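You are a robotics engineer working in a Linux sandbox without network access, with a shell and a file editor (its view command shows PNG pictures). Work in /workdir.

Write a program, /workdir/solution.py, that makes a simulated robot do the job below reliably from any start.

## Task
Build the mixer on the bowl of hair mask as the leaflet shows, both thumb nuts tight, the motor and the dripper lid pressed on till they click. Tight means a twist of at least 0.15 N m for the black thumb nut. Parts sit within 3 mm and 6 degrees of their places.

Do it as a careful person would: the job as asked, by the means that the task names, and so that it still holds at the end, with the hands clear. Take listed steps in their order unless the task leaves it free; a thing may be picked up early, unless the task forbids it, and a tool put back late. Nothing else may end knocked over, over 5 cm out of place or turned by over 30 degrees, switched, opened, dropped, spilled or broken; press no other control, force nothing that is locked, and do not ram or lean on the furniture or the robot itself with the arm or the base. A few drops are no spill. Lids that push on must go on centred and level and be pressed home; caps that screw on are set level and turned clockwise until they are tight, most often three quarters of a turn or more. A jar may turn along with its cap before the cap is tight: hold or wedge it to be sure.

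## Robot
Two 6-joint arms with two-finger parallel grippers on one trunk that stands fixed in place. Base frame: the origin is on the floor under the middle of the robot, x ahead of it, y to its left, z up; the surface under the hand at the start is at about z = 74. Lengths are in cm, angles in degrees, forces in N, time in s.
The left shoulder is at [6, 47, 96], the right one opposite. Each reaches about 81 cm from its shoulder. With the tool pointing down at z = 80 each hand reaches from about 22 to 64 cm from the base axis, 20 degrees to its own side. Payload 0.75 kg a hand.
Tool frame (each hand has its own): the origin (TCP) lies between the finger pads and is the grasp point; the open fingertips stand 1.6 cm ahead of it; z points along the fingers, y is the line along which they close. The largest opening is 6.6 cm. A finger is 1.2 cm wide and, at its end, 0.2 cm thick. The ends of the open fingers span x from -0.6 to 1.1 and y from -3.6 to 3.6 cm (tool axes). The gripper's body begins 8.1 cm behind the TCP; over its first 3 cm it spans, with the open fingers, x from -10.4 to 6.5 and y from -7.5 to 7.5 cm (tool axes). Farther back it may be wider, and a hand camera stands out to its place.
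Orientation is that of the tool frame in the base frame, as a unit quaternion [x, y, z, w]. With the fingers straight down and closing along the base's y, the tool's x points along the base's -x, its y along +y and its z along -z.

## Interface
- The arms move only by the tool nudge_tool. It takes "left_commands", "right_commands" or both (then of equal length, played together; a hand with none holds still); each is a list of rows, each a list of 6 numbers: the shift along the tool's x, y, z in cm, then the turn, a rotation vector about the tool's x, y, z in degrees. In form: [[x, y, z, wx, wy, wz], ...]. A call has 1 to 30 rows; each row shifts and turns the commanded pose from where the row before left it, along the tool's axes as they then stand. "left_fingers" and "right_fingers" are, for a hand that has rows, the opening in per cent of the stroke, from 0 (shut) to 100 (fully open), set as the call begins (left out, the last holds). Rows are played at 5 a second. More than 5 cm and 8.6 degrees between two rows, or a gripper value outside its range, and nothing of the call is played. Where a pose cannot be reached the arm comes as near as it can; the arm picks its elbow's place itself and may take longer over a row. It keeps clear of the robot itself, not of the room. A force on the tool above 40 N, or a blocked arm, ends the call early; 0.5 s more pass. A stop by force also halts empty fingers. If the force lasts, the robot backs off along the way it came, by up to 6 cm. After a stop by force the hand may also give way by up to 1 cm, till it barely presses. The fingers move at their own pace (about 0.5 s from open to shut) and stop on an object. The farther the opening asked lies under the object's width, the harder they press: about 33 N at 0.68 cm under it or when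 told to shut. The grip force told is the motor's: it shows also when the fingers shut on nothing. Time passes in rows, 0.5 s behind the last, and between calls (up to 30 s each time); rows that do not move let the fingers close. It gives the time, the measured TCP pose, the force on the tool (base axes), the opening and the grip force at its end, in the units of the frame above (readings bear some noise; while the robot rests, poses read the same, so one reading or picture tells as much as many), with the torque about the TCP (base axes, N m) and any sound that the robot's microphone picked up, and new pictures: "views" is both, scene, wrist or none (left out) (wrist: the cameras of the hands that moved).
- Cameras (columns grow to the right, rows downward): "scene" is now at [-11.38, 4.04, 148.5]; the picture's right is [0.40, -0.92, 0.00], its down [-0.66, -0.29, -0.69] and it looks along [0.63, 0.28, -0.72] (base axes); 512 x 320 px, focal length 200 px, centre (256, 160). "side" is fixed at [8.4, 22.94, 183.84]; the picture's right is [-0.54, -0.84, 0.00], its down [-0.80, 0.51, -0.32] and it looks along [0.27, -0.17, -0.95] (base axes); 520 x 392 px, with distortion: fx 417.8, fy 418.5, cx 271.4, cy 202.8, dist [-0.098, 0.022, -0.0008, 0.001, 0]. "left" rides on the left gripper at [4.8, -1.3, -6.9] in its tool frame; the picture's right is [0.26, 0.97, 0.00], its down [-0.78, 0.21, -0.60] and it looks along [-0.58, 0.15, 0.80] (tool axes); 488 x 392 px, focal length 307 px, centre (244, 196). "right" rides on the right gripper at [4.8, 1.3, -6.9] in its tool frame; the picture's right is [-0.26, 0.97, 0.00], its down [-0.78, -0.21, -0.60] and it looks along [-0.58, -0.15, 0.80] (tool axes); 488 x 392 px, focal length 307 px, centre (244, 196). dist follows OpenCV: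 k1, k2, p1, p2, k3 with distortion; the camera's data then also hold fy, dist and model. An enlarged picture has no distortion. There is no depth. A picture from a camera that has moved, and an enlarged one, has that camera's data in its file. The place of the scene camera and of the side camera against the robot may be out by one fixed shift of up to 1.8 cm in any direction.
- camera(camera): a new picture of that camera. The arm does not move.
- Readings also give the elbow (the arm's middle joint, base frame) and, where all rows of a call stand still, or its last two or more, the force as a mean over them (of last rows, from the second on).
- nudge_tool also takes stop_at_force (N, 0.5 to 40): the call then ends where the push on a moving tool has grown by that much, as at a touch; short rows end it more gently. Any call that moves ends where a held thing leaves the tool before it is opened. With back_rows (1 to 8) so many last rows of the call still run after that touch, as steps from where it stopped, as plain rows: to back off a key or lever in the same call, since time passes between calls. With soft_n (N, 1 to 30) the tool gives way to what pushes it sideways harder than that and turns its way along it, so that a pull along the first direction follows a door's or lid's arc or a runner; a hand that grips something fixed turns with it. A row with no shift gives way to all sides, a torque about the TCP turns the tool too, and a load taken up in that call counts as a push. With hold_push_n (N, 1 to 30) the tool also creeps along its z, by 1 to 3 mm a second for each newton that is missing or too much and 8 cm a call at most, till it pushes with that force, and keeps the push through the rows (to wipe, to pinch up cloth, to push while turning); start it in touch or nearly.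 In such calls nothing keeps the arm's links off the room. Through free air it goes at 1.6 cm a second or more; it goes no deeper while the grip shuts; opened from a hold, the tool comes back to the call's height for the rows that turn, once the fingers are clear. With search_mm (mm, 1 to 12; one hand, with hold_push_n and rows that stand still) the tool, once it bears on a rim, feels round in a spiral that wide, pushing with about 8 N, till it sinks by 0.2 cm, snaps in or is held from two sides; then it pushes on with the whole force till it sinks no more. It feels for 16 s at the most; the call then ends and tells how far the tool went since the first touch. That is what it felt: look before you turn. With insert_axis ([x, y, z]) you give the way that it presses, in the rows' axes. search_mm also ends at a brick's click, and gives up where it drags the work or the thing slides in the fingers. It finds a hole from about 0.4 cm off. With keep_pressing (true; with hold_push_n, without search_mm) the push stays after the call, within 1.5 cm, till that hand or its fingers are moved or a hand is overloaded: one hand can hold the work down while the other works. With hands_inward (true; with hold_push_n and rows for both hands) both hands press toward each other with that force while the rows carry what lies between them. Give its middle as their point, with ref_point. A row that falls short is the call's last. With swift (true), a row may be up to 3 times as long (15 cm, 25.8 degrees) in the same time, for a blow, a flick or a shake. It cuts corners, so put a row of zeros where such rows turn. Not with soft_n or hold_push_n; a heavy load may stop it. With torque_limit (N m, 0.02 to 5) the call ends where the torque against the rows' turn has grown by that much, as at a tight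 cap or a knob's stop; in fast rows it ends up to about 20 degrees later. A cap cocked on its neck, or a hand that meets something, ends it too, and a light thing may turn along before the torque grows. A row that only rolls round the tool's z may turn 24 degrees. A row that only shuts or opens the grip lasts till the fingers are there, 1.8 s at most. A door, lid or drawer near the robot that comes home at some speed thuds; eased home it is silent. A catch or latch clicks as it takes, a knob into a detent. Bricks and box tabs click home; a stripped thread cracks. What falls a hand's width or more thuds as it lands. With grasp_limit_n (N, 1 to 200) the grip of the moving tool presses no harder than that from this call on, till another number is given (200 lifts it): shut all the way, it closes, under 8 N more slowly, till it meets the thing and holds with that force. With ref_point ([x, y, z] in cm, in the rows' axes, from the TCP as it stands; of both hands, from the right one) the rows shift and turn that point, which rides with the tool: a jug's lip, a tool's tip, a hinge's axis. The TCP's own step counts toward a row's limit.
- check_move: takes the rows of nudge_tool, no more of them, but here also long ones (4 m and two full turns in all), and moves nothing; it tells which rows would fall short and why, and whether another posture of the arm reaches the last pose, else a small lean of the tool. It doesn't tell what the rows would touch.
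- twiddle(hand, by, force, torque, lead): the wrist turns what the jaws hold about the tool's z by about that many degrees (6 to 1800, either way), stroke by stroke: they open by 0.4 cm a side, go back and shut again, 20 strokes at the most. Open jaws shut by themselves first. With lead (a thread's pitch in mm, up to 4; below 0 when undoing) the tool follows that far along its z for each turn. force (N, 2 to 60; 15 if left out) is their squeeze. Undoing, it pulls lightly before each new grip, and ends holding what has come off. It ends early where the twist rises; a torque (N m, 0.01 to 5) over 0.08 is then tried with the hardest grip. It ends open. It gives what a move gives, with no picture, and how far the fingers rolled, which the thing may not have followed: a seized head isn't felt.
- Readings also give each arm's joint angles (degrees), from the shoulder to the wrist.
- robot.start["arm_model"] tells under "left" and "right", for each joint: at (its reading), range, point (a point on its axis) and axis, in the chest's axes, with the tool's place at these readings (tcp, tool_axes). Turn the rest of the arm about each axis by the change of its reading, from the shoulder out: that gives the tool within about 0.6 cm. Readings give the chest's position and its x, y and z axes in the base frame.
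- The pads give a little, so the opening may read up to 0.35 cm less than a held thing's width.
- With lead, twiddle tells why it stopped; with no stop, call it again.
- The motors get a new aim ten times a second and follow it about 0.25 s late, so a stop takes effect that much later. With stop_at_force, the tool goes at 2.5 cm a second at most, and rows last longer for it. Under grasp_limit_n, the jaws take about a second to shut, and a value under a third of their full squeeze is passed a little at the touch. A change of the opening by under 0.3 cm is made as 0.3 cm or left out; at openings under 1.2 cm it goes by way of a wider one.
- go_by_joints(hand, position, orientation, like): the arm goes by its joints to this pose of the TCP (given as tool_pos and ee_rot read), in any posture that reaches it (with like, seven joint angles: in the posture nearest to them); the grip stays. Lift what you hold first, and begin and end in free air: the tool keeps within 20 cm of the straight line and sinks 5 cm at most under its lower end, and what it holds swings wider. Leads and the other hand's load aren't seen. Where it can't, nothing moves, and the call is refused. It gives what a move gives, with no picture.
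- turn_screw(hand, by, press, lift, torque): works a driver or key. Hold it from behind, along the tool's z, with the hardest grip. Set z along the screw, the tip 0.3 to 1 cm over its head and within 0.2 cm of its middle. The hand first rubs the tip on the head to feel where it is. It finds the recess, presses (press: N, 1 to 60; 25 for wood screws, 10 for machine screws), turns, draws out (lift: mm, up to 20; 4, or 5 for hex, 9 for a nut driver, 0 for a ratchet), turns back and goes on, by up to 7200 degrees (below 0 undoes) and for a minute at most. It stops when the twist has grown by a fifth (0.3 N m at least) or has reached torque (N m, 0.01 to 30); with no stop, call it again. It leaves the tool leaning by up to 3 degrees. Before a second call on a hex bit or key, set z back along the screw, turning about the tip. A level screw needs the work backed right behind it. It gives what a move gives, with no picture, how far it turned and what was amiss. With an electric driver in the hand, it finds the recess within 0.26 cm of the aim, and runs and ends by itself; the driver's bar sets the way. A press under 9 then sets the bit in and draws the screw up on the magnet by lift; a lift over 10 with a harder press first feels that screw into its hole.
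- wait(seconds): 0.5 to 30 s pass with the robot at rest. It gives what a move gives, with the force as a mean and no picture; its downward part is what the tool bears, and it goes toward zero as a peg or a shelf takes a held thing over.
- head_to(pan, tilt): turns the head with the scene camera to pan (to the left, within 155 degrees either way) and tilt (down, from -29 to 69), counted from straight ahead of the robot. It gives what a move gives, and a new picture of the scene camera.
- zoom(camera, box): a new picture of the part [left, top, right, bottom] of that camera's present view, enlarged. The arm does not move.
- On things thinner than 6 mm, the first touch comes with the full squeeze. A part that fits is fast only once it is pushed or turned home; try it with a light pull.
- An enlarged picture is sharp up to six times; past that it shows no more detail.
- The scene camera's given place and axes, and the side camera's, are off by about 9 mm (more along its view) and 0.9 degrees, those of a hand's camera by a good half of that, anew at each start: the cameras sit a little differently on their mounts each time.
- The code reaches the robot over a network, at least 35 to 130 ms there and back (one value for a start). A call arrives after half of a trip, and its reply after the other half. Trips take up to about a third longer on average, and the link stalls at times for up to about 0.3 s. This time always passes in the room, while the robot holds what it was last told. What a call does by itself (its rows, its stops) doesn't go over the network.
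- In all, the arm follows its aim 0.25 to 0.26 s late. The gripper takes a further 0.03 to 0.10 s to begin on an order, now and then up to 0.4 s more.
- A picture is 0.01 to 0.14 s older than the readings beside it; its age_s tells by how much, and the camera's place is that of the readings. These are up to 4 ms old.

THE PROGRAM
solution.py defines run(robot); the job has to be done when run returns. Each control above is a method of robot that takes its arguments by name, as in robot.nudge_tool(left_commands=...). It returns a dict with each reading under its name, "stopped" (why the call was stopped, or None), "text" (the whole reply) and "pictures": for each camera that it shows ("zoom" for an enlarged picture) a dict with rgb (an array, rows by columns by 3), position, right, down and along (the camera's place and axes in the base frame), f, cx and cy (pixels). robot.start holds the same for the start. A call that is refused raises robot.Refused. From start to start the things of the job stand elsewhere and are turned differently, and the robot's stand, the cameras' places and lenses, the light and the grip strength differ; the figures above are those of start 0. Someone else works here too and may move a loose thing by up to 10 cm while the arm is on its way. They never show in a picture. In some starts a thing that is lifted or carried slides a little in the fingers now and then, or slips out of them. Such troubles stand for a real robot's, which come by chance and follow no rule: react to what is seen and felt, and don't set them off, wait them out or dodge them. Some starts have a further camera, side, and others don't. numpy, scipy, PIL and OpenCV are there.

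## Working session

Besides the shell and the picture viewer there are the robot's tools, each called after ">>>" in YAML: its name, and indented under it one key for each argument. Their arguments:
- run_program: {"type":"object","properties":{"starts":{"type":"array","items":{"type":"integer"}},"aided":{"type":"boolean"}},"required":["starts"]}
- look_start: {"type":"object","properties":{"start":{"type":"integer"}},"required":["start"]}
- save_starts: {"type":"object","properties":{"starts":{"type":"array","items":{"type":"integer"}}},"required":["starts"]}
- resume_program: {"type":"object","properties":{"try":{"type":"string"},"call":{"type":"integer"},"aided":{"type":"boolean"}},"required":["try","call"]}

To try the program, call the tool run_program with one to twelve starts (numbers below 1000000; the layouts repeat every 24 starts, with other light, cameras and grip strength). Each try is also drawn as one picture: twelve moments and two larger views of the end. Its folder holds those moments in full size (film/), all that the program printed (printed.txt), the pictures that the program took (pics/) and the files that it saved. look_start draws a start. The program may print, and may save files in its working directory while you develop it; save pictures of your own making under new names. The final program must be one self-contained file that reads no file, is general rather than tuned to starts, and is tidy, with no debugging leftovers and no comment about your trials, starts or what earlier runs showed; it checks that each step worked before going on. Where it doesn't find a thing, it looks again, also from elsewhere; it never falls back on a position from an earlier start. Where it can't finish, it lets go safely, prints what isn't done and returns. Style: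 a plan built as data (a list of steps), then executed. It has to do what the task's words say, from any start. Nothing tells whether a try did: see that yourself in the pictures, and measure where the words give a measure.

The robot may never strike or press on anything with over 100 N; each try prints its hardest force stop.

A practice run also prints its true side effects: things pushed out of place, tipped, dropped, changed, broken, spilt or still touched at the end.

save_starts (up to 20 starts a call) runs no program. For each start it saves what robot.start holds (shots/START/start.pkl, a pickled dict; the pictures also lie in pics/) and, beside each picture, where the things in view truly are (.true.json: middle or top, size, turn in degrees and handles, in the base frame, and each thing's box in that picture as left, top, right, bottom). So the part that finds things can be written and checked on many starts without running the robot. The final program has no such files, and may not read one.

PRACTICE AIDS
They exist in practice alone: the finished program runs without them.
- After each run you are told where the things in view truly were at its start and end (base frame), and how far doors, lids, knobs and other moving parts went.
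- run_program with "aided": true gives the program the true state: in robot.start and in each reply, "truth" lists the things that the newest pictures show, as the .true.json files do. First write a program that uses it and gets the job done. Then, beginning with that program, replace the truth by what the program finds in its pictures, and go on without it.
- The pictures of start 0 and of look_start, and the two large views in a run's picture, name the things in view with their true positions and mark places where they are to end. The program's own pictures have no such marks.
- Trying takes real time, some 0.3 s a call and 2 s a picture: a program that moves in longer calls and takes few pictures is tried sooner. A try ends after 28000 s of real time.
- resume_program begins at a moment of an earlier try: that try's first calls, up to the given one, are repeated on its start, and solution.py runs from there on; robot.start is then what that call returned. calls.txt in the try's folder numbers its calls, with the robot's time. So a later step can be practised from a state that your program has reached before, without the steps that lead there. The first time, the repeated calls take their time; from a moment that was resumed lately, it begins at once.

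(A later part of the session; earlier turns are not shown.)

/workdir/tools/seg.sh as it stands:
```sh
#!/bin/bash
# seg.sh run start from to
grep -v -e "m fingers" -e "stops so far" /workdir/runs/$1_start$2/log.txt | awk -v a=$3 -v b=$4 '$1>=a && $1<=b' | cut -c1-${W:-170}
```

```bash
cd /workdir && for a in "101 603 632" "127 566 576" "128 660 668" "129 610 620"; do set -- $a; echo == $1; W=165 tools/seg.sh 058 $1 $2 $3 | grep -v -e "nut off" -e travel ; done; grep -c "nut has missed" runs/05[345]_start*/log.txt | grep -v ":0"
```

```text
== 101
 603 FIT left thumb nut 2 pitch 0
 604   settle [ 0.05  0.05  0.03 -0.01 -0.23 -0.09]
 605   m l thumb nut score 0.49 seen 224 step [ 0.   -0.    0.   -0.2  -0.04  0.  ] chi 0 true [ 0.42 -0.43  0.09] tilt 1.0/0
 606   m l lid score 0.39 seen 71 step [-0.03  0.02  0.01  0.06  0.12 -0.84] chi 3 true [ 0.42 -0.34  0.04] tilt 0.6/0
 606   m l lid score 0.39 seen 71 step [-0.03  0.02  0.01  0.11  0.15 -0.82] chi 0 true [ 0.41 -0.34  0.04] tilt 0.5/0
 606   m l lid score 0.39 seen 71 step [-0.03  0.02  0.    0.11  0.15 -0.85] chi 0 true [ 0.41 -0.34  0.04] tilt 0.5/0
 606   m l lid score 0.39 seen 71 step [-0.03  0.02  0.    0.12  0.15 -0.84] chi 0 true [ 0.41 -0.34  0.04] tilt 0.4/0
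 606   m l cover score 0.52 seen 137 step [ 0.05  0.   -0.04  0.07 -0.42  0.67] chi 20 true [ 0.4  -0.39 -0.03] tilt 0.6/0
 606   m l blue gear score 0.44 seen 77 step [-0.02 -0.12 -0.2   0.05  0.13  0.02] chi 15 true [ 0.45 -0.38  0.09] tilt 0.8/0
 608   settle [-0.03  0.02 -0.03  0.08  0.18 -0.12]
 609     nuts on lid [-155]
 609   sink to 0.62 at 0.73 aside [0. 0.] off [ 0.02 -0.05  0.   -0.16 -0.08 -0.11] F [0.6, -0.3, 5.9] gap 2.02
 610   m l thumb nut score 0.52 seen 222 step [ 0.01 -0.   -0.01  0.25  0.13 -0.02] chi 0 true [ 0.48 -0.47  0.08] tilt 0.7/0
 611   m l lid score 0.29 seen 39 step [ 0.01 -0.01  0.12  0.24  0.27  0.44] chi 7 true [ 0.43 -0.47  0.08] tilt 0.4/0
 611   m l lid score 0.38 seen 36 step [-0.02  0.07  0.05 -0.09  0.59  4.78] chi 7 true [ 0.43 -0.39  0.08] tilt 0.4/0
 611   m FAIL l cover score 0.24 seen 108 step [-0.1  -0.07 -0.21 -0.6   1.55 -2.57] chi 36 true [ 0.56 -0.3  -0.  ] tilt 1.1/0
 613 MISHAP thumb nut 2: the thumb nut has missed its place
 614   fingers left 0 -> 2.04 33.3
 615 STEP thumb nut 2
 617 FIT left thumb nut 2 pitch 0
 619   settle [ 0.08  0.05  0.01 -0.05 -0.23 -0.13]
 620   m l thumb nut score 0.50 seen 221 step [-0.02  0.05  0.01  0.02  0.08 -0.06] chi 1 true [ 0.53 -0.4   0.11] tilt 0.5/0
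 621   m l lid score 0.44 seen 66 step [-0.05  0.02 -0.04  0.46  0.21 -2.31] chi 11 true [ 0.49 -0.37  0.04] tilt 0.4/0
 621   m l cover score 0.53 seen 137 step [-0.06 -0.02  0.01 -0.29 -1.05 -0.28] chi 26 true [ 0.45 -0.37 -0.02] tilt 0.8/0
 621   m l blue gear score 0.51 seen 57 step [-0.12 -0.13 -0.21  0.15 -0.17 -0.13] chi 13 true [ 0.44 -0.43  0.08] tilt 0.7/0
 625   settle [ 0.02  0.01  0.02  0.13 -0.17  0.23]
 626   sink to 0.62 at 0.80 aside [0. 0.] off [-0.01  0.   -0.   -0.17 -0.28  0.24] F [-6.7, 2.9, 7.1] gap 2.04
 627   m l thumb nut score 0.46 seen 204 step [-0.04  0.03 -0.05  3.76  4.7   0.78] chi 37 true [ 0.54 -0.43  0.06] tilt 5.1/6
 627   m l thumb nut score 0.47 seen 203 step [-0.05  0.03 -0.05  3.87  5.46  0.2 ] chi 3 true [ 0.52 -0.42  0.02] tilt 5.9/6
 628   m l lid score 0.29 seen 45 step [-0.05  0.03  0.12  0.19  0.06 -0.34] chi 8 true [ 0.46 -0.48  0.08] tilt 0.3/0
 628   m l lid score 0.39 seen 38 step [-0.08  0.13  0.   -0.19  0.67  4.45] chi 7 true [ 0.47 -0.37  0.05] tilt 0.6/0
 628   m FAIL l cover score 0.25 seen 114 step [-0.06 -0.08 -0.07  0.02 -0.12 -2.21] chi 27 true [ 0.53 -0.33 -0.04] tilt 1.3/0
 628   m FAIL l blue gear score 0.41 seen 74 step [-0.26 -0.22 -0.15  0.1  -0.3  -1.85] chi 77 true [ 0.68 -0.28  0.06] tilt 1.0/0
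 630 MISHAP thumb nut 2: the thumb nut has missed its place
 631   fingers left 0 -> 2.04 33.2
 632 STEP thumb nut 2
 632 STAGE left [36.   4.  74.8]
== 127
 566   m l thumb nut score 0.55 seen 226 step [-0.    0.01 -0.01  0.4  -0.07 -0.03] chi 0 true [-0.57  1.88 -0.02] tilt 0.5/0
 567   m l lid score 0.39 seen 46 step [ 0.01 -0.01  0.1  -0.35  0.03 -0.11] chi 3 true [-0.62  1.88  0.02] tilt 0.3/0
 567   m l lid score 0.41 seen 43 step [ 0.07 -0.02  0.05 -0.21  0.61  0.91] chi 2 true [-0.56  1.87  0.03] tilt 0.6/0
 567   m l lid score 0.42 seen 42 step [ 0.07 -0.02  0.05 -0.23  0.65  0.96] chi 1 true [-0.55  1.87  0.05] tilt 0.6/0
 567   m l lid score 0.41 seen 46 step [ 0.05 -0.03  0.14 -0.4   0.33  0.33] chi 0 true [-0.57  1.86  0.14] tilt 0.6/0
 567   m l cover score 0.58 seen 146 step [-0.02  0.01  0.02  0.05  0.31  0.06] chi 2 true [-0.63  1.91 -0.12] tilt 1.2/1
 567   m l blue gear score 0.53 seen 75 step [-0.28  0.05 -0.36 -0.08 -0.08 -0.05] chi 9 true [-0.59  1.85 -0.01] tilt 0.4/0
 571   settle [ 0.02 -0.05 -0.18  0.09  0.24  0.1 ]
 572   sink to 0.62 at 0.87 aside [0. 0.] off [-0.   -0.    0.    0.14  0.09  0.11] F [14.6, -8.4, 0.5] gap 2.08
 573   m l thumb nut score 0.53 seen 219 step [-0.01  0.02 -0.02  0.83  0.39 -0.04] chi 1 true [-0.54  1.86 -0.02] tilt 0.8/1
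 574   m l lid score 0.44 seen 15 step [-0.01  0.03  0.01  0.02  0.    0.  ] chi 0 true [-0.55  1.92 -0.19] tilt 0.3/1
 574   m FAIL l cover score 0.26 seen 125 step [-0.11 -0.13 -0.01  0.13  0.89 -0.69] chi 38 true [-0.54  2.04 -0.32] tilt 1.2/0
 574   m l blue gear score 0.48 seen 43 step [ 0.   -0.03  0.2  -0.2  -0.16  0.57] chi 14 true [-0.69  1.85 -0.17] tilt 0.4/1
 576 MISHAP thumb nut 1: the thumb nut has missed its place
== 128
 660   m l lid score 0.42 seen 159 step [ 0.02 -0.06 -0.07  0.46 -0.1   0.17] chi 5 true [ 0.18 -0.29  0.04] tilt 0.1/0
 660   m l lid score 0.42 seen 159 step [ 0.02 -0.06 -0.08  0.54 -0.14  0.25] chi 2 true [ 0.2  -0.33  0.04] tilt 0.2/0
 660   m l cover score 0.57 seen 203 step [-0.05 -0.   -0.04 -0.13 -0.02 -0.25] chi 2 true [ 0.22 -0.22 -0.08] tilt 0.5/0
 663   settle [-0.01 -0.04 -0.03 -0.07  0.05  0.03]
 664   sink to 0.62 at 0.85 aside [0. 0.] off [ 0.12  0.04 -0.    0.14 -0.3  -0.  ] F [21.2, -11.0, 1.0] gap 2.05
 665   m l thumb nut score 0.54 seen 218 step [ 0.02 -0.01  0.03  0.06 -0.14 -0.01] chi 0 true [ 0.19 -0.3   0.03] tilt 0.4/0
 666   m l lid score 0.39 seen 138 step [ 0.02 -0.01  0.    0.33  0.04  0.49] chi 3 true [ 0.2  -0.3   0.04] tilt 0.1/0
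 666   m l lid score 0.39 seen 137 step [ 0.03 -0.02 -0.01  0.41  0.26  0.65] chi 1 true [ 0.21 -0.31  0.04] tilt 0.4/0
 666   m l lid score 0.39 seen 137 step [ 0.03 -0.02 -0.01  0.43  0.34  0.67] chi 1 true [ 0.22 -0.31  0.03] tilt 0.5/0
 666   m l lid score 0.39 seen 136 step [ 0.03 -0.02 -0.02  0.44  0.43  0.7 ] chi 0 true [ 0.22 -0.31  0.03] tilt 0.6/0
 666   m l cover score 0.67 seen 144 step [-0.05  0.   -0.01 -0.25  0.17 -0.45] chi 7 true [ 0.22 -0.23 -0.08] tilt 0.5/0
 666   m l blue gear score 0.58 seen 42 step [-0.08  0.01 -0.09 -0.   -0.15 -0.  ] chi 1 true [ 0.14 -0.23  0.06] tilt 0.5/0
 668 MISHAP thumb nut 2: the thumb nut has missed its place
== 129
 610   m l thumb nut score 0.61 seen 225 step [-0.02  0.02 -0.04  0.08 -0.1  -0.  ] chi 0 true [-0.5   0.85  0.01] tilt 0.5/1
 611   m l lid score 0.62 seen 124 step [ 0.03 -0.06 -0.04  0.36  0.14  0.31] chi 5 true [-0.54  0.75  0.07] tilt 0.2/0
 611   m l cover score 0.51 seen 210 step [ 0.01  0.01  0.   -0.58 -0.05 -0.41] chi 11 true [-0.52  0.72 -0.07] tilt 0.8/0
 611   m l blue gear score 0.54 seen 80 step [-0.29 -0.01 -0.38 -0.03 -0.17 -0.03] chi 7 true [-0.49  0.78  0.06] tilt 0.2/0
 615   settle [-0.04  0.01 -0.21  0.    0.22  0.11]
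 616   sink to 0.62 at 0.90 aside [0. 0.] off [ 0.12  0.05  0.    0.15 -0.24  0.09] F [21.6, -13.5, 1.9] gap 2.05
 617   m l thumb nut score 0.57 seen 224 step [-0.01  0.01 -0.01  0.05 -0.05  0.  ] chi 0 true [-0.59  0.79  0.02] tilt 0.7/1
 618   m l lid score 0.60 seen 106 step [-0.01  0.01  0.03  0.08  0.07 -0.05] chi 1 true [-0.57  0.78  0.06] tilt 0.3/0
 618   m l cover score 0.61 seen 137 step [ 0.02 -0.01  0.02 -0.53  0.17 -0.23] chi 9 true [-0.55  0.74 -0.07] tilt 0.6/0
 618   m l blue gear score 0.58 seen 90 step [-0.26 -0.03 -0.31  0.05 -0.26  0.01] chi 6 true [-0.52  0.8   0.06] tilt 0.3/0
 620 MISHAP thumb nut 2: the thumb nut has missed its place
runs/053_start40/log.txt:1
runs/053_start49/log.txt:3
runs/053_start82/log.txt:1
runs/053_start84/log.txt:2
runs/055_start101/log.txt:1
runs/055_start106/log.txt:1
```

```bash
cd /workdir && W=150 tools/seg.sh 058 136 465 1083 | grep -v -e "  m " -e "nut off" -e travel -e settle -e "tighten at" -e "roll " -e "press " -e "nuts on lid" -e "spot [^t]" | cut -c1-140 | head -150
```

```text
 466   fingers left 3.4 -> 3.43 0.0
 477 MISHAP thumb nut 1: the thumb nut is not where it was thought to be
 491 FOLLOW BOWL False [43.8  21.49 78.45] 60
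 491   spot thumb nut [65.19 -7.08 75.  ] tilt 180 true [0.69 0.02 0.  ] 180 [0.59 0.59 0.53]
 491   spot thumb nut MISSING [0.28 0.23 0.21]
 491 STEP thumb nut 1
 496   spot thumb nut [64.87 -7.23 75.  ] tilt 0 true [ 0.37 -0.13  0.  ] 180 [0.63 0.6  0.59]
 496   spot thumb nut MISSING [0. 0. 0.]
 499 IDENT thumb nut [65.01 -7.23 75.01] tilt 179 true [ 0.51 -0.13  0.01] 180
 499 FETCH NEARER thumb nut
 501 MISHAP thumb nut 1: the thumb nut lies otherwise than it seemed
 516 FOLLOW BOWL False [43.8  21.49 78.45] 60
 516   spot thumb nut [65.19 -7.08 75.  ] tilt 180 true [0.69 0.02 0.  ] 180 [0.53 0.59 0.58]
 516   spot thumb nut MISSING [0.28 0.23 0.19]
 516 STEP thumb nut 1
 521   spot thumb nut [64.86 -7.23 75.  ] tilt 0 true [ 0.36 -0.13  0.  ] 180 [0.61 0.6  0.59]
 521   spot thumb nut MISSING [0. 0. 0.]
 524 IDENT thumb nut [64.99 -7.23 75.08] tilt 179 true [ 0.49 -0.13  0.08] 180
 524 FETCH NEARER thumb nut
 524 HOOK thumb nut [64.99 -7.23 75.08]
 526   spot thumb nut MISSING [0.35 0.03 0.02]
 529 IDENT drip pin [ 55.94 -12.62  78.61] tilt 0 true [ 0.44 -0.12 -0.09] 0
 529 PICK right drip pin pitch -45 w 1.5 at [ 55.94 -12.62  78.61]
 535   fingers right 0 -> 1.33 32.8
 538 SLIDE [ -2.6  -14.77   0.  ]
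 538 FIT right hook pitch -46
 547   sink to 1.20 at 0.99 aside [0. 0.] off [-0.09 -0.03  0.   -0.17  0.33 -0.  ] F [-6.1, -3.7, 4.1] gap 1.33
 548   sink to 0.54 at 0.29 aside [0. 0.] off [-0.07 -0.04  0.   -0.24  0.3  -0.17] F [-4.6, -2.5, 5.6] gap 1.33
 549   moved red drip pin [64.5, -7.2, 78.4] -135.0 -> [64.5, -7.2, 77.6] -135.0
 549   sink to -0.16 at -0.53 aside [0. 0.] off [-0.14 -0.02  0.   -0.19  0.43  0.07] F [-9.4, -5.1, 5.3] gap 1.33
 550   moved red drip pin [64.5, -7.2, 77.6] -135.0 -> [62.7, -18.1, 77.6] -135.0
 552 PUT AWAY right
 554 FIT right drip pin put away pitch -46
 561   sink to 5.39 at 5.74 aside [0. 0.] off [ 0.1  -0.   -0.    0.12 -0.17  0.44] F [17.8, 7.0, -3.6] gap 1.33
 562   sink to 4.94 at 4.98 aside [0. 0.] off [-0.02  0.02  0.   -0.02 -0.    0.18] F [4.3, 1.0, 4.6] gap 1.33
 563   sink to 4.49 at 4.44 aside [0. 0.] off [-0.09  0.    0.   -0.05 -0.04  0.19] F [-0.2, -0.7, 4.4] gap 1.33
 564   sink to 3.99 at 4.20 aside [0. 0.] off [-0.02  0.06  0.   -0.05 -0.12 -0.04] F [4.1, 1.9, 4.9] gap 1.33
 567   sink to 3.70 at 3.30 aside [0. 0.] off [-0.18 -0.06  0.   -0.2   0.46 -0.02] F [-21.9, -7.6, 2.0] gap 1.33
 568   sink to 2.85 at 2.68 aside [0. 0.] off [-0.07 -0.07 -0.   -0.18  0.24  0.02] F [-5.9, -2.1, 3.6] gap 1.33
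 569   sink to 2.23 at 2.22 aside [0. 0.] off [-0.05 -0.04 -0.   -0.07  0.15  0.03] F [-2.0, -1.3, 4.5] gap 1.33
 570   sink to 1.77 at 1.77 aside [0. 0.] off [-0.02 -0.04 -0.   -0.2   0.24 -0.03] F [-1.6, -1.1, 4.4] gap 1.33
 571   sink to 1.32 at 1.23 aside [0. 0.] off [-0.   -0.04 -0.   -0.12  0.17 -0.11] F [-1.4, -1.2, 4.2] gap 1.33
 572   sink to 0.78 at 0.62 aside [0. 0.] off [-0.01 -0.03 -0.   -0.13  0.17 -0.15] F [5.8, 1.9, 3.6] gap 1.33
 573   sink to 0.17 at 0.13 aside [0. 0.] off [-0.   -0.04 -0.   -0.11  0.14 -0.09] F [1.0, -0.8, 4.4] gap 1.33
 574   sink to -0.25 at 0.02 aside [0. 0.] off [ 0.01  0.04  0.    0.11  0.16 -0.3 ] F [-4.6, -2.9, 6.7] gap 1.33
 576   fingers right 2.5 -> 2.55 0.1
 579   spot thumb nut [ 62.09 -22.    75.  ] tilt 0 true [ 0.09 -0.1   0.  ] 180 [0.62 0.57 0.57]
 579   spot thumb nut MISSING [0. 0. 0.]
 582 IDENT thumb nut [ 62.21 -22.    75.04] tilt 179 true [ 0.21 -0.1   0.04] 180
 582 FETCH NEARER thumb nut
 590   fingers right 0 -> 2.04 33.1
 591 PUT DOWN right
 596   fingers right 3.4 -> 3.43 0.0
 597 SEARCH thumb nut
 599   spot thumb nut MISSING [0.53 0.52 0.29]
 599   spot thumb nut [34.56 -0.46 75.8 ] tilt 180 true [0.36 0.04 0.  ] 180 [0.53 0.52 0.29]
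 601   spot thumb nut [34.33 -0.65 75.8 ] tilt 0 true [ 0.13 -0.15  0.  ] 180 [0.61 0.59 0.59]
 601   spot thumb nut MISSING [0. 0. 0.]
 604 IDENT thumb nut [34.5  -0.46 75.88] tilt 179 true [0.3  0.04 0.08] 180
 604 FETCH NEARER thumb nut
 604 HOOK thumb nut [34.5  -0.46 75.88]
 606   spot thumb nut MISSING [0.01 0.01 0.  ]
 609 IDENT drip pin [ 55.97 -12.44  78.6 ] tilt 0 true [ 0.37 -0.04 -0.1 ] 0
 609 PICK right drip pin pitch 30 w 1.5 at [ 55.97 -12.44  78.6 ]
 615   moved red drip pin [55.6, -12.5, 78.8] -86.0 -> [55.8, -12.3, 78.7] -86.0
 615   fingers right 0 -> 1.33 32.6
 618 SLIDE [ -5.13 -14.1    0.  ]
 618 FIT right hook pitch 31
 627   sink to 1.30 at 1.35 aside [0. 0.] off [-0.03  0.01 -0.    0.08  0.03 -0.21] F [0.2, 0.4, 4.7] gap 1.33
 628   sink to 0.85 at 0.83 aside [0. 0.] off [-0.06 -0.03 -0.   -0.19  0.12 -0.28] F [-4.3, -4.5, 4.1] gap 1.33
 629   sink to 0.38 at 0.32 aside [0. 0.] off [-0.09 -0.07 -0.   -0.11 -0.05 -0.12] F [-0.6, -0.5, 3.8] gap 1.33
 630   sink to -0.13 at -0.02 aside [0. 0.] off [ 0.02 -0.03 -0.    0.03  0.03 -0.45] F [-5.5, -6.8, 4.0] gap 1.33
 631   moved red drip pin [34.2, -0.6, 78.9] -44.0 -> [30.3, -11.5, 78.9] -44.0
 632   moved red drip pin [30.3, -11.5, 78.9] -44.0 -> [29.0, -14.6, 78.8] -44.0
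 633 PUT AWAY right
 635 FIT right drip pin put away pitch 31
 644   sink to 5.47 at 5.52 aside [0. 0.] off [ 0.03  0.01 -0.    0.19 -0.25  0.  ] F [2.3, 1.4, 5.8] gap 1.33
 645   sink to 5.02 at 5.19 aside [0. 0.] off [ 0.11 -0.01 -0.    0.11 -0.29 -0.14] F [-8.3, -5.4, 1.9] gap 1.33
 646   sink to 4.57 at 4.54 aside [0. 0.] off [-0.06 -0.05 -0.    0.07 -0.07 -0.03] F [-6.9, -4.1, 3.0] gap 1.33
 647   sink to 4.09 at 4.23 aside [0. 0.] off [ 0.1  -0.02 -0.    0.08 -0.3  -0.21] F [-8.8, -6.4, 2.5] gap 1.33
 650   sink to 3.75 at 3.85 aside [0. 0.] off [ 0.04  0.05  0.    0.09 -0.35  0.33] F [-14.1, -7.7, 0.1] gap 1.33
 651   sink to 3.30 at 3.59 aside [0. 0.] off [ 0.04  0.04  0.    0.11 -0.34  0.21] F [-6.3, -5.0, 4.3] gap 1.33
 652   sink to 2.85 at 3.05 aside [0. 0.] off [ 0.03  0.03 -0.    0.08 -0.31  0.13] F [3.2, 1.9, 3.8] gap 1.33
 653   sink to 2.40 at 2.67 aside [0. 0.] off [ 0.03  0.06  0.    0.19 -0.3   0.17] F [1.4, -0.4, 5.6] gap 1.33
 654   sink to 2.12 at 2.37 aside [0. 0.] off [ 0.06  0.05 -0.    0.17 -0.28  0.11] F [-10.3, -6.4, 3.0] gap 1.33
 656   fingers right 2.5 -> 2.52 0.0
 659   spot thumb nut [ 26.71 -15.05  75.15] tilt 15 true [ 0.21 -0.25  0.05] 61 [0.46 0.29 0.27]
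 659   spot thumb nut MISSING [0. 0. 0.]
 662 IDENT thumb nut [ 26.58 -14.78  75.12] tilt 61 true [0.08 0.02 0.02] 61
 662 FETCH NEARER thumb nut
 670   fingers right 0 -> 2.28 33.4
 671 PUT DOWN right
 676   fingers right 3.6 -> 3.57 0.0
 677 SEARCH thumb nut
 679   spot thumb nut [23.64 -2.8  75.08] tilt 88 true [-11.06  -2.5   -0.72] 0 [0.69 0.43 0.35]
 679   spot thumb nut [34.81 -0.27 75.8 ] tilt 0 true [0.11 0.03 0.  ] 0 [0.69 0.43 0.35]
 681   spot thumb nut [23.73 -2.86 75.09] tilt 87 true [-10.97  -2.56  -0.71] 0 [0.41 0.35 0.28]
 681   spot thumb nut [34.78 -0.26 75.8 ] tilt 0 true [0.08 0.04 0.  ] 0 [0.76 0.76 0.44]
 684 IDENT thumb nut [34.83 -0.31 75.87] tilt 0 true [ 0.13 -0.01  0.07] 0
 684 PICK left thumb nut pitch 0 w 2.18 at [34.83 -0.31 75.87]
 692   fingers left 0 -> 2.01 32.7
 696 FIT left thumb nut 1 pitch 0
 706   sink to 0.62 at 0.77 aside [0. 0.] off [-0.14 -0.2   0.   -0.04  0.02 -0.2 ] F [1.5, -2.3, 10.8] gap 2.01
 710 MISHAP thumb nut 1: the thumb nut has missed its place
 711   fingers left 0 -> 2.01 32.9
 712 PUT AWAY left
 712 PUT DOWN left
 718   fingers left 3.2 -> 3.2 0.1
 733 FOLLOW BOWL False [43.78 21.49 78.45] 60
 733   spot thumb nut MISSING [0.]
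 733   spot thumb nut MISSING [0.72 0.42 0.36]
 733   spot thumb nut [34.24 -0.52 75.8 ] tilt 0 true [ 0.24 -0.12  0.  ] 0 [0.72 0.42 0.36]
 733 STEP thumb nut 1
 738   spot thumb nut [34.38 -0.46 75.8 ] tilt 0 true [ 0.38 -0.06  0.  ] 0 [0.75 0.75 0.44]
 738   spot thumb nut MISSING [0. 0. 0.]
 741 IDENT thumb nut [34.37 -0.44 75.75] tilt 0 true [ 0.37 -0.04 -0.05] 0
 741 PICK left thumb nut pitch 0 w 2.18 at [34.37 -0.44 75.75]
 748   fingers left 0 -> 2.07 32.5
 752 FIT left thumb nut 1 pitch 0
 760   sink to 0.62 at 0.84 aside [0. 0.] off [ 0.17  0.05  0.   -0.15 -0.14  0.18] F [4.4, -2.9, 9.9] gap 2.07
 764 MISHAP thumb nut 1: the thumb nut has missed its place
 765   fingers left 0 -> 2.07 33.3
 780 FOLLOW BOWL False [43.78 21.48 78.45] 60
 780   spot thumb nut MISSING [0.23 0.22 0.21]
 780 STEP thumb nut 1
 782 FIT left thumb nut 1 pitch 0
 790   sink to 0.62 at 0.70 aside [0. 0.] off [-0.1  -0.1   0.   -0.4   0.16  0.03] F [-0.6, 0.9, 5.0] gap 2.07
 797   fingers left 3.4 -> 3.37 0.0
 800 SEAT thumb nut [0.03 0.56 0.76]
 800 CHECKPOINT thumb nut 1 call 800 real 3056 cpu 526 robot 1567.3
 800 STEP thumb nut 1 tight
 806   fingers left 0 -> 2.07 33.1
 815   fingers left 0 -> 2.04 33.4
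 824   fingers left 0 -> 2.07 33.0
 833   fingers left 0 -> 2.07 33.3
 842   fingers left 0 -> 2.04 33.5
 852   fingers left 0 -> 2.07 33.4
 865   fingers left 0 -> 2.07 32.4
 875   fingers left 3.4 -> 3.37 0.0
 878 SEAT thumb nut [0.01 0.07 1.5 ]
 878 CHECKPOINT thumb nut 1 tight call 878 real 3683 cpu 536 robot 1720.6
 878 STEP thumb nut 2
 880 SEARCH thumb nut
 883   spot thumb nut MISSING [0.1  0.05 0.  ]
 885   spot thumb nut MISSING [0.25 0.22 0.22]
 887   spot thumb nut [23.72  1.38 75.28] tilt 103 true [-16.58 -15.52 -12.32] 0 [0.33 0.31 0.25]
 889   spot thumb nut [23.79  1.54 75.29] tilt 103 true [-16.51 -15.36 -12.31] 0 [0.3  0.31 0.24]
 892 IDENT thumb nut [23.74  3.92 75.5 ] tilt 105 true [-16.56 -12.98 -12.1 ] 0
 892 PICK right thumb nut pitch -105 w 2.18 at [23.74  3.92 75.5 ]
 899   fingers right 0 -> 0.0 26.2
```

```bash
cd /workdir && W=170 tools/seg.sh 058 136 438 480 | grep -v -e "nut off" | awk '$1>=447' | cut -c1-170 | head -70; W=170 tools/seg.sh 058 136 696 710 | grep -v "nut off"
```

```text
 447   fingers left 0 -> 2.04 33.2
 449   m l thumb nut score 0.50 seen 228 step [ 0.08 -0.08 -0.04  0.2   0.12  0.04] chi 1 true [ 0.5  -0.02  0.01] tilt 0.5/0
 449  travel left [40. 25. 83.  1. 74. 14.] short -0.2
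 451 FIT left thumb nut 1 pitch 0
 452   settle [ 0.07 -0.   -0.13  0.05  0.03  0.21]
 453   m l thumb nut score 0.52 seen 228 step [-0.    0.02 -0.02  0.08 -0.24 -0.01] chi 0 true [0.56 0.09 0.02] tilt 0.3/0
 454   m l lid score 0.43 seen 105 step [ 0.09  0.06  0.05 -0.05 -0.08  0.49] chi 5 true [0.52 0.1  0.02] tilt 0.4/0
 454   m l lid score 0.43 seen 104 step [ 0.09  0.06  0.05 -0.04 -0.09  0.5 ] chi 0 true [0.52 0.13 0.02] tilt 0.4/0
 454   m l cover score 0.39 seen 180 step [ 0.04  0.05 -0.07 -0.12  0.11 -0.25] chi 3 true [ 0.55  0.01 -0.15] tilt 1.3/1
 454   m l blue gear score 0.38 seen 90 step [ 0.08  0.17 -0.34 -0.13  0.02  0.04] chi 7 true [ 0.54  0.07 -0.  ] tilt 0.4/0
 458   settle [-0.06 -0.   -0.09 -0.2   0.06  0.02]
 459   sink to 0.62 at 0.86 aside [0. 0.] off [ 0.02  0.04 -0.    0.08 -0.12 -0.09] F [-5.3, 2.7, 7.3] gap 2.04
 460   m l thumb nut score 0.48 seen 228 step [-0.    0.01 -0.01 -0.06 -0.09  0.  ] chi 0 true [0.53 0.1  0.02] tilt 0.3/0
 461   m l lid score 0.44 seen 77 step [-0.03  0.01 -0.04  0.19  0.02 -0.45] chi 2 true [0.5  0.1  0.01] tilt 0.3/0
 461   m l cover score 0.44 seen 153 step [ 0.06  0.05  0.06 -0.   -0.27  0.14] chi 14 true [ 0.58  0.05 -0.12] tilt 1.2/1
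 461   m l blue gear score 0.36 seen 90 step [ 0.09  0.13 -0.24 -0.18  0.06  0.07] chi 8 true [0.56 0.08 0.01] tilt 0.4/0
 462   press 7 F [0.6, -0.6, 14.2] at [ 0.04  0.02  0.16 -0.02 -0.19 -0.21]
 463   roll 312 at 155 T 0.05 F 12 ('l lid', [43.4, 21.5, 84.7], -120.0, 0) ('b nut', [41.2, 16.8, 88.4], -91.0, 0)
 466   fingers left 3.4 -> 3.43 0.0
 467     nuts on lid [83]
 468   m l lid score 0.51 seen 65 step [-0.06 -0.06  0.01 -0.04  0.07 -0.31] chi 1 true [0.48 0.08 0.01] tilt 0.3/0
 468   m l cover score 0.54 seen 90 step [ 0.    0.02 -0.    0.49 -0.14 -0.02] chi 7 true [ 0.53  0.   -0.12] tilt 1.3/1
 469   m FAIL l thumb nut score 0.06 seen 214 step [ 0.18  0.01  0.76  0.35 -0.23  0.14] chi 7 true [-0.68 -0.75  0.46] tilt 0.3/90
 469   m FAIL l thumb nut score 0.06 seen 216 step [ 0.22 -0.02  0.82 -1.51 -1.11  0.52] chi 7 true [-0.68 -0.75  0.46] tilt 0.3/90
 469   m FAIL l thumb nut score 0.06 seen 216 step [ 0.22 -0.02  0.82 -1.51 -1.11  0.52] chi 7 true [-0.68 -0.75  0.46] tilt 0.3/90
 469   m FAIL l thumb nut score 0.06 seen 216 step [ 0.22 -0.02  0.82 -1.51 -1.11  0.52] chi 7 true [-0.68 -0.75  0.46] tilt 0.3/90
 469  travel left [  45.   14.   91.  -10.   67. -127.] short -0.5
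 471   m FAIL l thumb nut score 0.10 seen 192 step [0.25 0.1  1.22 0.46 1.93 0.21] chi 13 true [-0.68 -0.75  0.46] tilt 0.3/90
 471   m FAIL l thumb nut score 0.14 seen 177 step [ 0.69 -0.43  0.23 -3.52  3.19  2.27] chi 9 true [-0.68 -0.75  0.46] tilt 0.3/90
 471   m FAIL l thumb nut score 0.14 seen 177 step [ 0.69 -0.43  0.23 -3.52  3.19  2.27] chi 9 true [-0.68 -0.75  0.46] tilt 0.3/90
 471   m FAIL l thumb nut score 0.14 seen 177 step [ 0.69 -0.43  0.23 -3.52  3.19  2.27] chi 9 true [-0.68 -0.75  0.46] tilt 0.3/90
 471   m l lid score 0.41 seen 78 step [-0.03 -0.08 -0.04  0.5  -0.15  0.38] chi 7 true [0.44 0.   0.  ] tilt 0.4/0
 471   m l cover score 0.70 seen 81 step [ 0.02  0.07  0.03 -0.11 -0.51 -0.13] chi 13 true [ 0.51 -0.03 -0.11] tilt 1.1/1
 471  travel left [  63.   32.   75.  -41.   92. -107.] short -0.5
 473   m FAIL l thumb nut score 0.14 seen 216 step [ 0.21 -0.29 -0.21 -0.46 -2.23  0.3 ] chi 7 true [-0.68 -0.84  0.43] tilt 0.6/90
 473   m FAIL l thumb nut score 0.18 seen 241 step [ 0.96  0.46  0.24 -1.15  3.19  1.45] chi 10 true [-0.68 -0.84  0.43] tilt 0.6/90
 473   m FAIL l thumb nut score 0.18 seen 241 step [ 0.96  0.46  0.24 -1.15  3.19  1.45] chi 10 true [-0.68 -0.84  0.43] tilt 0.6/90
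 473   m FAIL l thumb nut score 0.18 seen 241 step [ 0.96  0.46  0.24 -1.15  3.19  1.45] chi 10 true [-0.68 -0.84  0.43] tilt 0.6/90
 473   m FAIL l lid score 0.33 seen 179 step [ 0.04  0.04 -0.05 -0.12  0.24  0.96] chi 5 true [0.45 0.04 0.  ] tilt 0.6/0
 473   m l cover score 0.55 seen 211 step [ 0.03  0.01  0.01 -0.59  0.02 -0.37] chi 8 true [ 0.52 -0.03 -0.11] tilt 0.9/1
 473  travel left [  36.   -0.  116.    9.   36. -116.] short -0.5
 475   m FAIL l thumb nut score 0.05 seen 254 step [-0.25 -0.05 -0.08  2.04 -1.68 -0.12] chi 3 true [-0.7  -0.8   0.45] tilt 0.5/90
 475   m FAIL l thumb nut score 0.05 seen 254 step [-0.27  0.2   0.3   1.52 -1.33 -0.57] chi 2 true [-0.7  -0.8   0.45] tilt 0.5/90
 475   m FAIL l thumb nut score 0.05 seen 254 step [-0.27  0.2   0.3   1.52 -1.33 -0.57] chi 2 true [-0.7  -0.8   0.45] tilt 0.5/90
 475   m FAIL l thumb nut score 0.05 seen 254 step [-0.27  0.2   0.3   1.52 -1.33 -0.57] chi 2 true [-0.7  -0.8   0.45] tilt 0.5/90
 475   m l cover score 0.43 seen 99 step [-0.05  0.01 -0.04 -0.23  0.11  0.36] chi 2 true [ 0.51 -0.01 -0.11] tilt 0.9/1
 475  travel left [  34.   38.   53.   10.  104. -142.] short -0.5
 477   m FAIL l thumb nut score 0.02 seen 252 step [-0.22 -0.03 -0.16 -1.04  2.19 -0.13] chi 3 true [-0.68 -0.81  0.46] tilt 0.5/90
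 477   m FAIL l thumb nut score 0.02 seen 252 step [-0.34 -0.06 -0.34 -1.08  2.02 -0.6 ] chi 3 true [-0.68 -0.81  0.46] tilt 0.5/90
 477   m FAIL l thumb nut score 0.02 seen 252 step [-0.34 -0.06 -0.34 -1.08  2.02 -0.6 ] chi 3 true [-0.68 -0.81  0.46] tilt 0.5/90
 477   m FAIL l thumb nut score 0.02 seen 252 step [-0.34 -0.06 -0.34 -1.08  2.02 -0.6 ] chi 3 true [-0.68 -0.81  0.46] tilt 0.5/90
 477   m l lid score 0.48 seen 38 step [0.02 0.03 0.07 0.15 0.08 0.27] chi 1 true [0.46 0.07 0.  ] tilt 0.5/0
 477   m l cover score 0.57 seen 80 step [ 0.01 -0.01 -0.02  0.13  0.39 -0.34] chi 5 true [ 0.53  0.   -0.12] tilt 1.2/1
 477 MISHAP thumb nut 1: the thumb nut is not where it was thought to be
 477  travel left [-20. -15. 100.   0.  85. -90.] short -0.5
 696 FIT left thumb nut 1 pitch 0
 699   settle [-0.02 -0.01 -0.02  0.09  0.28 -0.11]
 700   m l thumb nut score 0.45 seen 235 step [ 0.    0.02 -0.03 -0.09 -0.18 -0.06] chi 0 true [0.57 0.04 0.02] tilt 0.1/1
 701   m l lid score 0.44 seen 90 step [ 0.05  0.1   0.02 -0.19 -0.01  0.57] chi 6 true [0.48 0.07 0.02] tilt 0.4/0
 701   m l cover score 0.38 seen 182 step [ 0.02  0.02 -0.13 -0.16  0.13 -0.35] chi 9 true [ 0.54 -0.01 -0.12] tilt 1.1/1
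 701   m l blue gear score 0.40 seen 90 step [ 0.06  0.18 -0.32 -0.08 -0.07  0.04] chi 6 true [0.52 0.03 0.01] tilt 0.4/0
 702     nuts on lid [64]
 705   settle [ 0.02  0.07  0.08 -0.09 -0.08  0.22]
 706     nuts on lid [57]
 706   sink to 0.62 at 0.77 aside [0. 0.] off [-0.14 -0.2   0.   -0.04  0.02 -0.2 ] F [1.5, -2.3, 10.8] gap 2.01
 707   m l thumb nut score 0.41 seen 239 step [-0.01  0.01  0.03 -0.42 -0.3   0.02] chi 1 true [ 0.5   0.   -0.01] tilt 0.7/1
 707   m l thumb nut score 0.41 seen 238 step [-0.    0.01  0.03 -0.43 -0.34  0.  ] chi 0 true [ 0.5 -0.  -0. ] tilt 0.8/1
 707   m l thumb nut score 0.41 seen 239 step [-0.    0.01  0.03 -0.41 -0.36  0.  ] chi 0 true [ 0.5 -0.  -0. ] tilt 0.8/1
 707   m l thumb nut score 0.41 seen 239 step [-0.    0.01  0.03 -0.41 -0.36  0.  ] chi 0 true [ 0.5 -0.  -0. ] tilt 0.8/1
 708   m l lid score 0.44 seen 74 step [ 0.08  0.04 -0.03  0.08  0.   -0.13] chi 3 true [ 0.55 -0.01  0.01] tilt 0.3/0
 708   m l cover score 0.41 seen 144 step [ 0.11  0.03  0.01  0.04 -0.06  0.67] chi 24 true [ 0.48  0.04 -0.11] tilt 1.1/1
 708   m l blue gear score 0.42 seen 89 step [ 0.04  0.21 -0.37 -0.1  -0.02 -0.02] chi 14 true [ 0.65  0.09 -0.  ] tilt 0.4/0
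 710 MISHAP thumb nut 1: the thumb nut has missed its place
```

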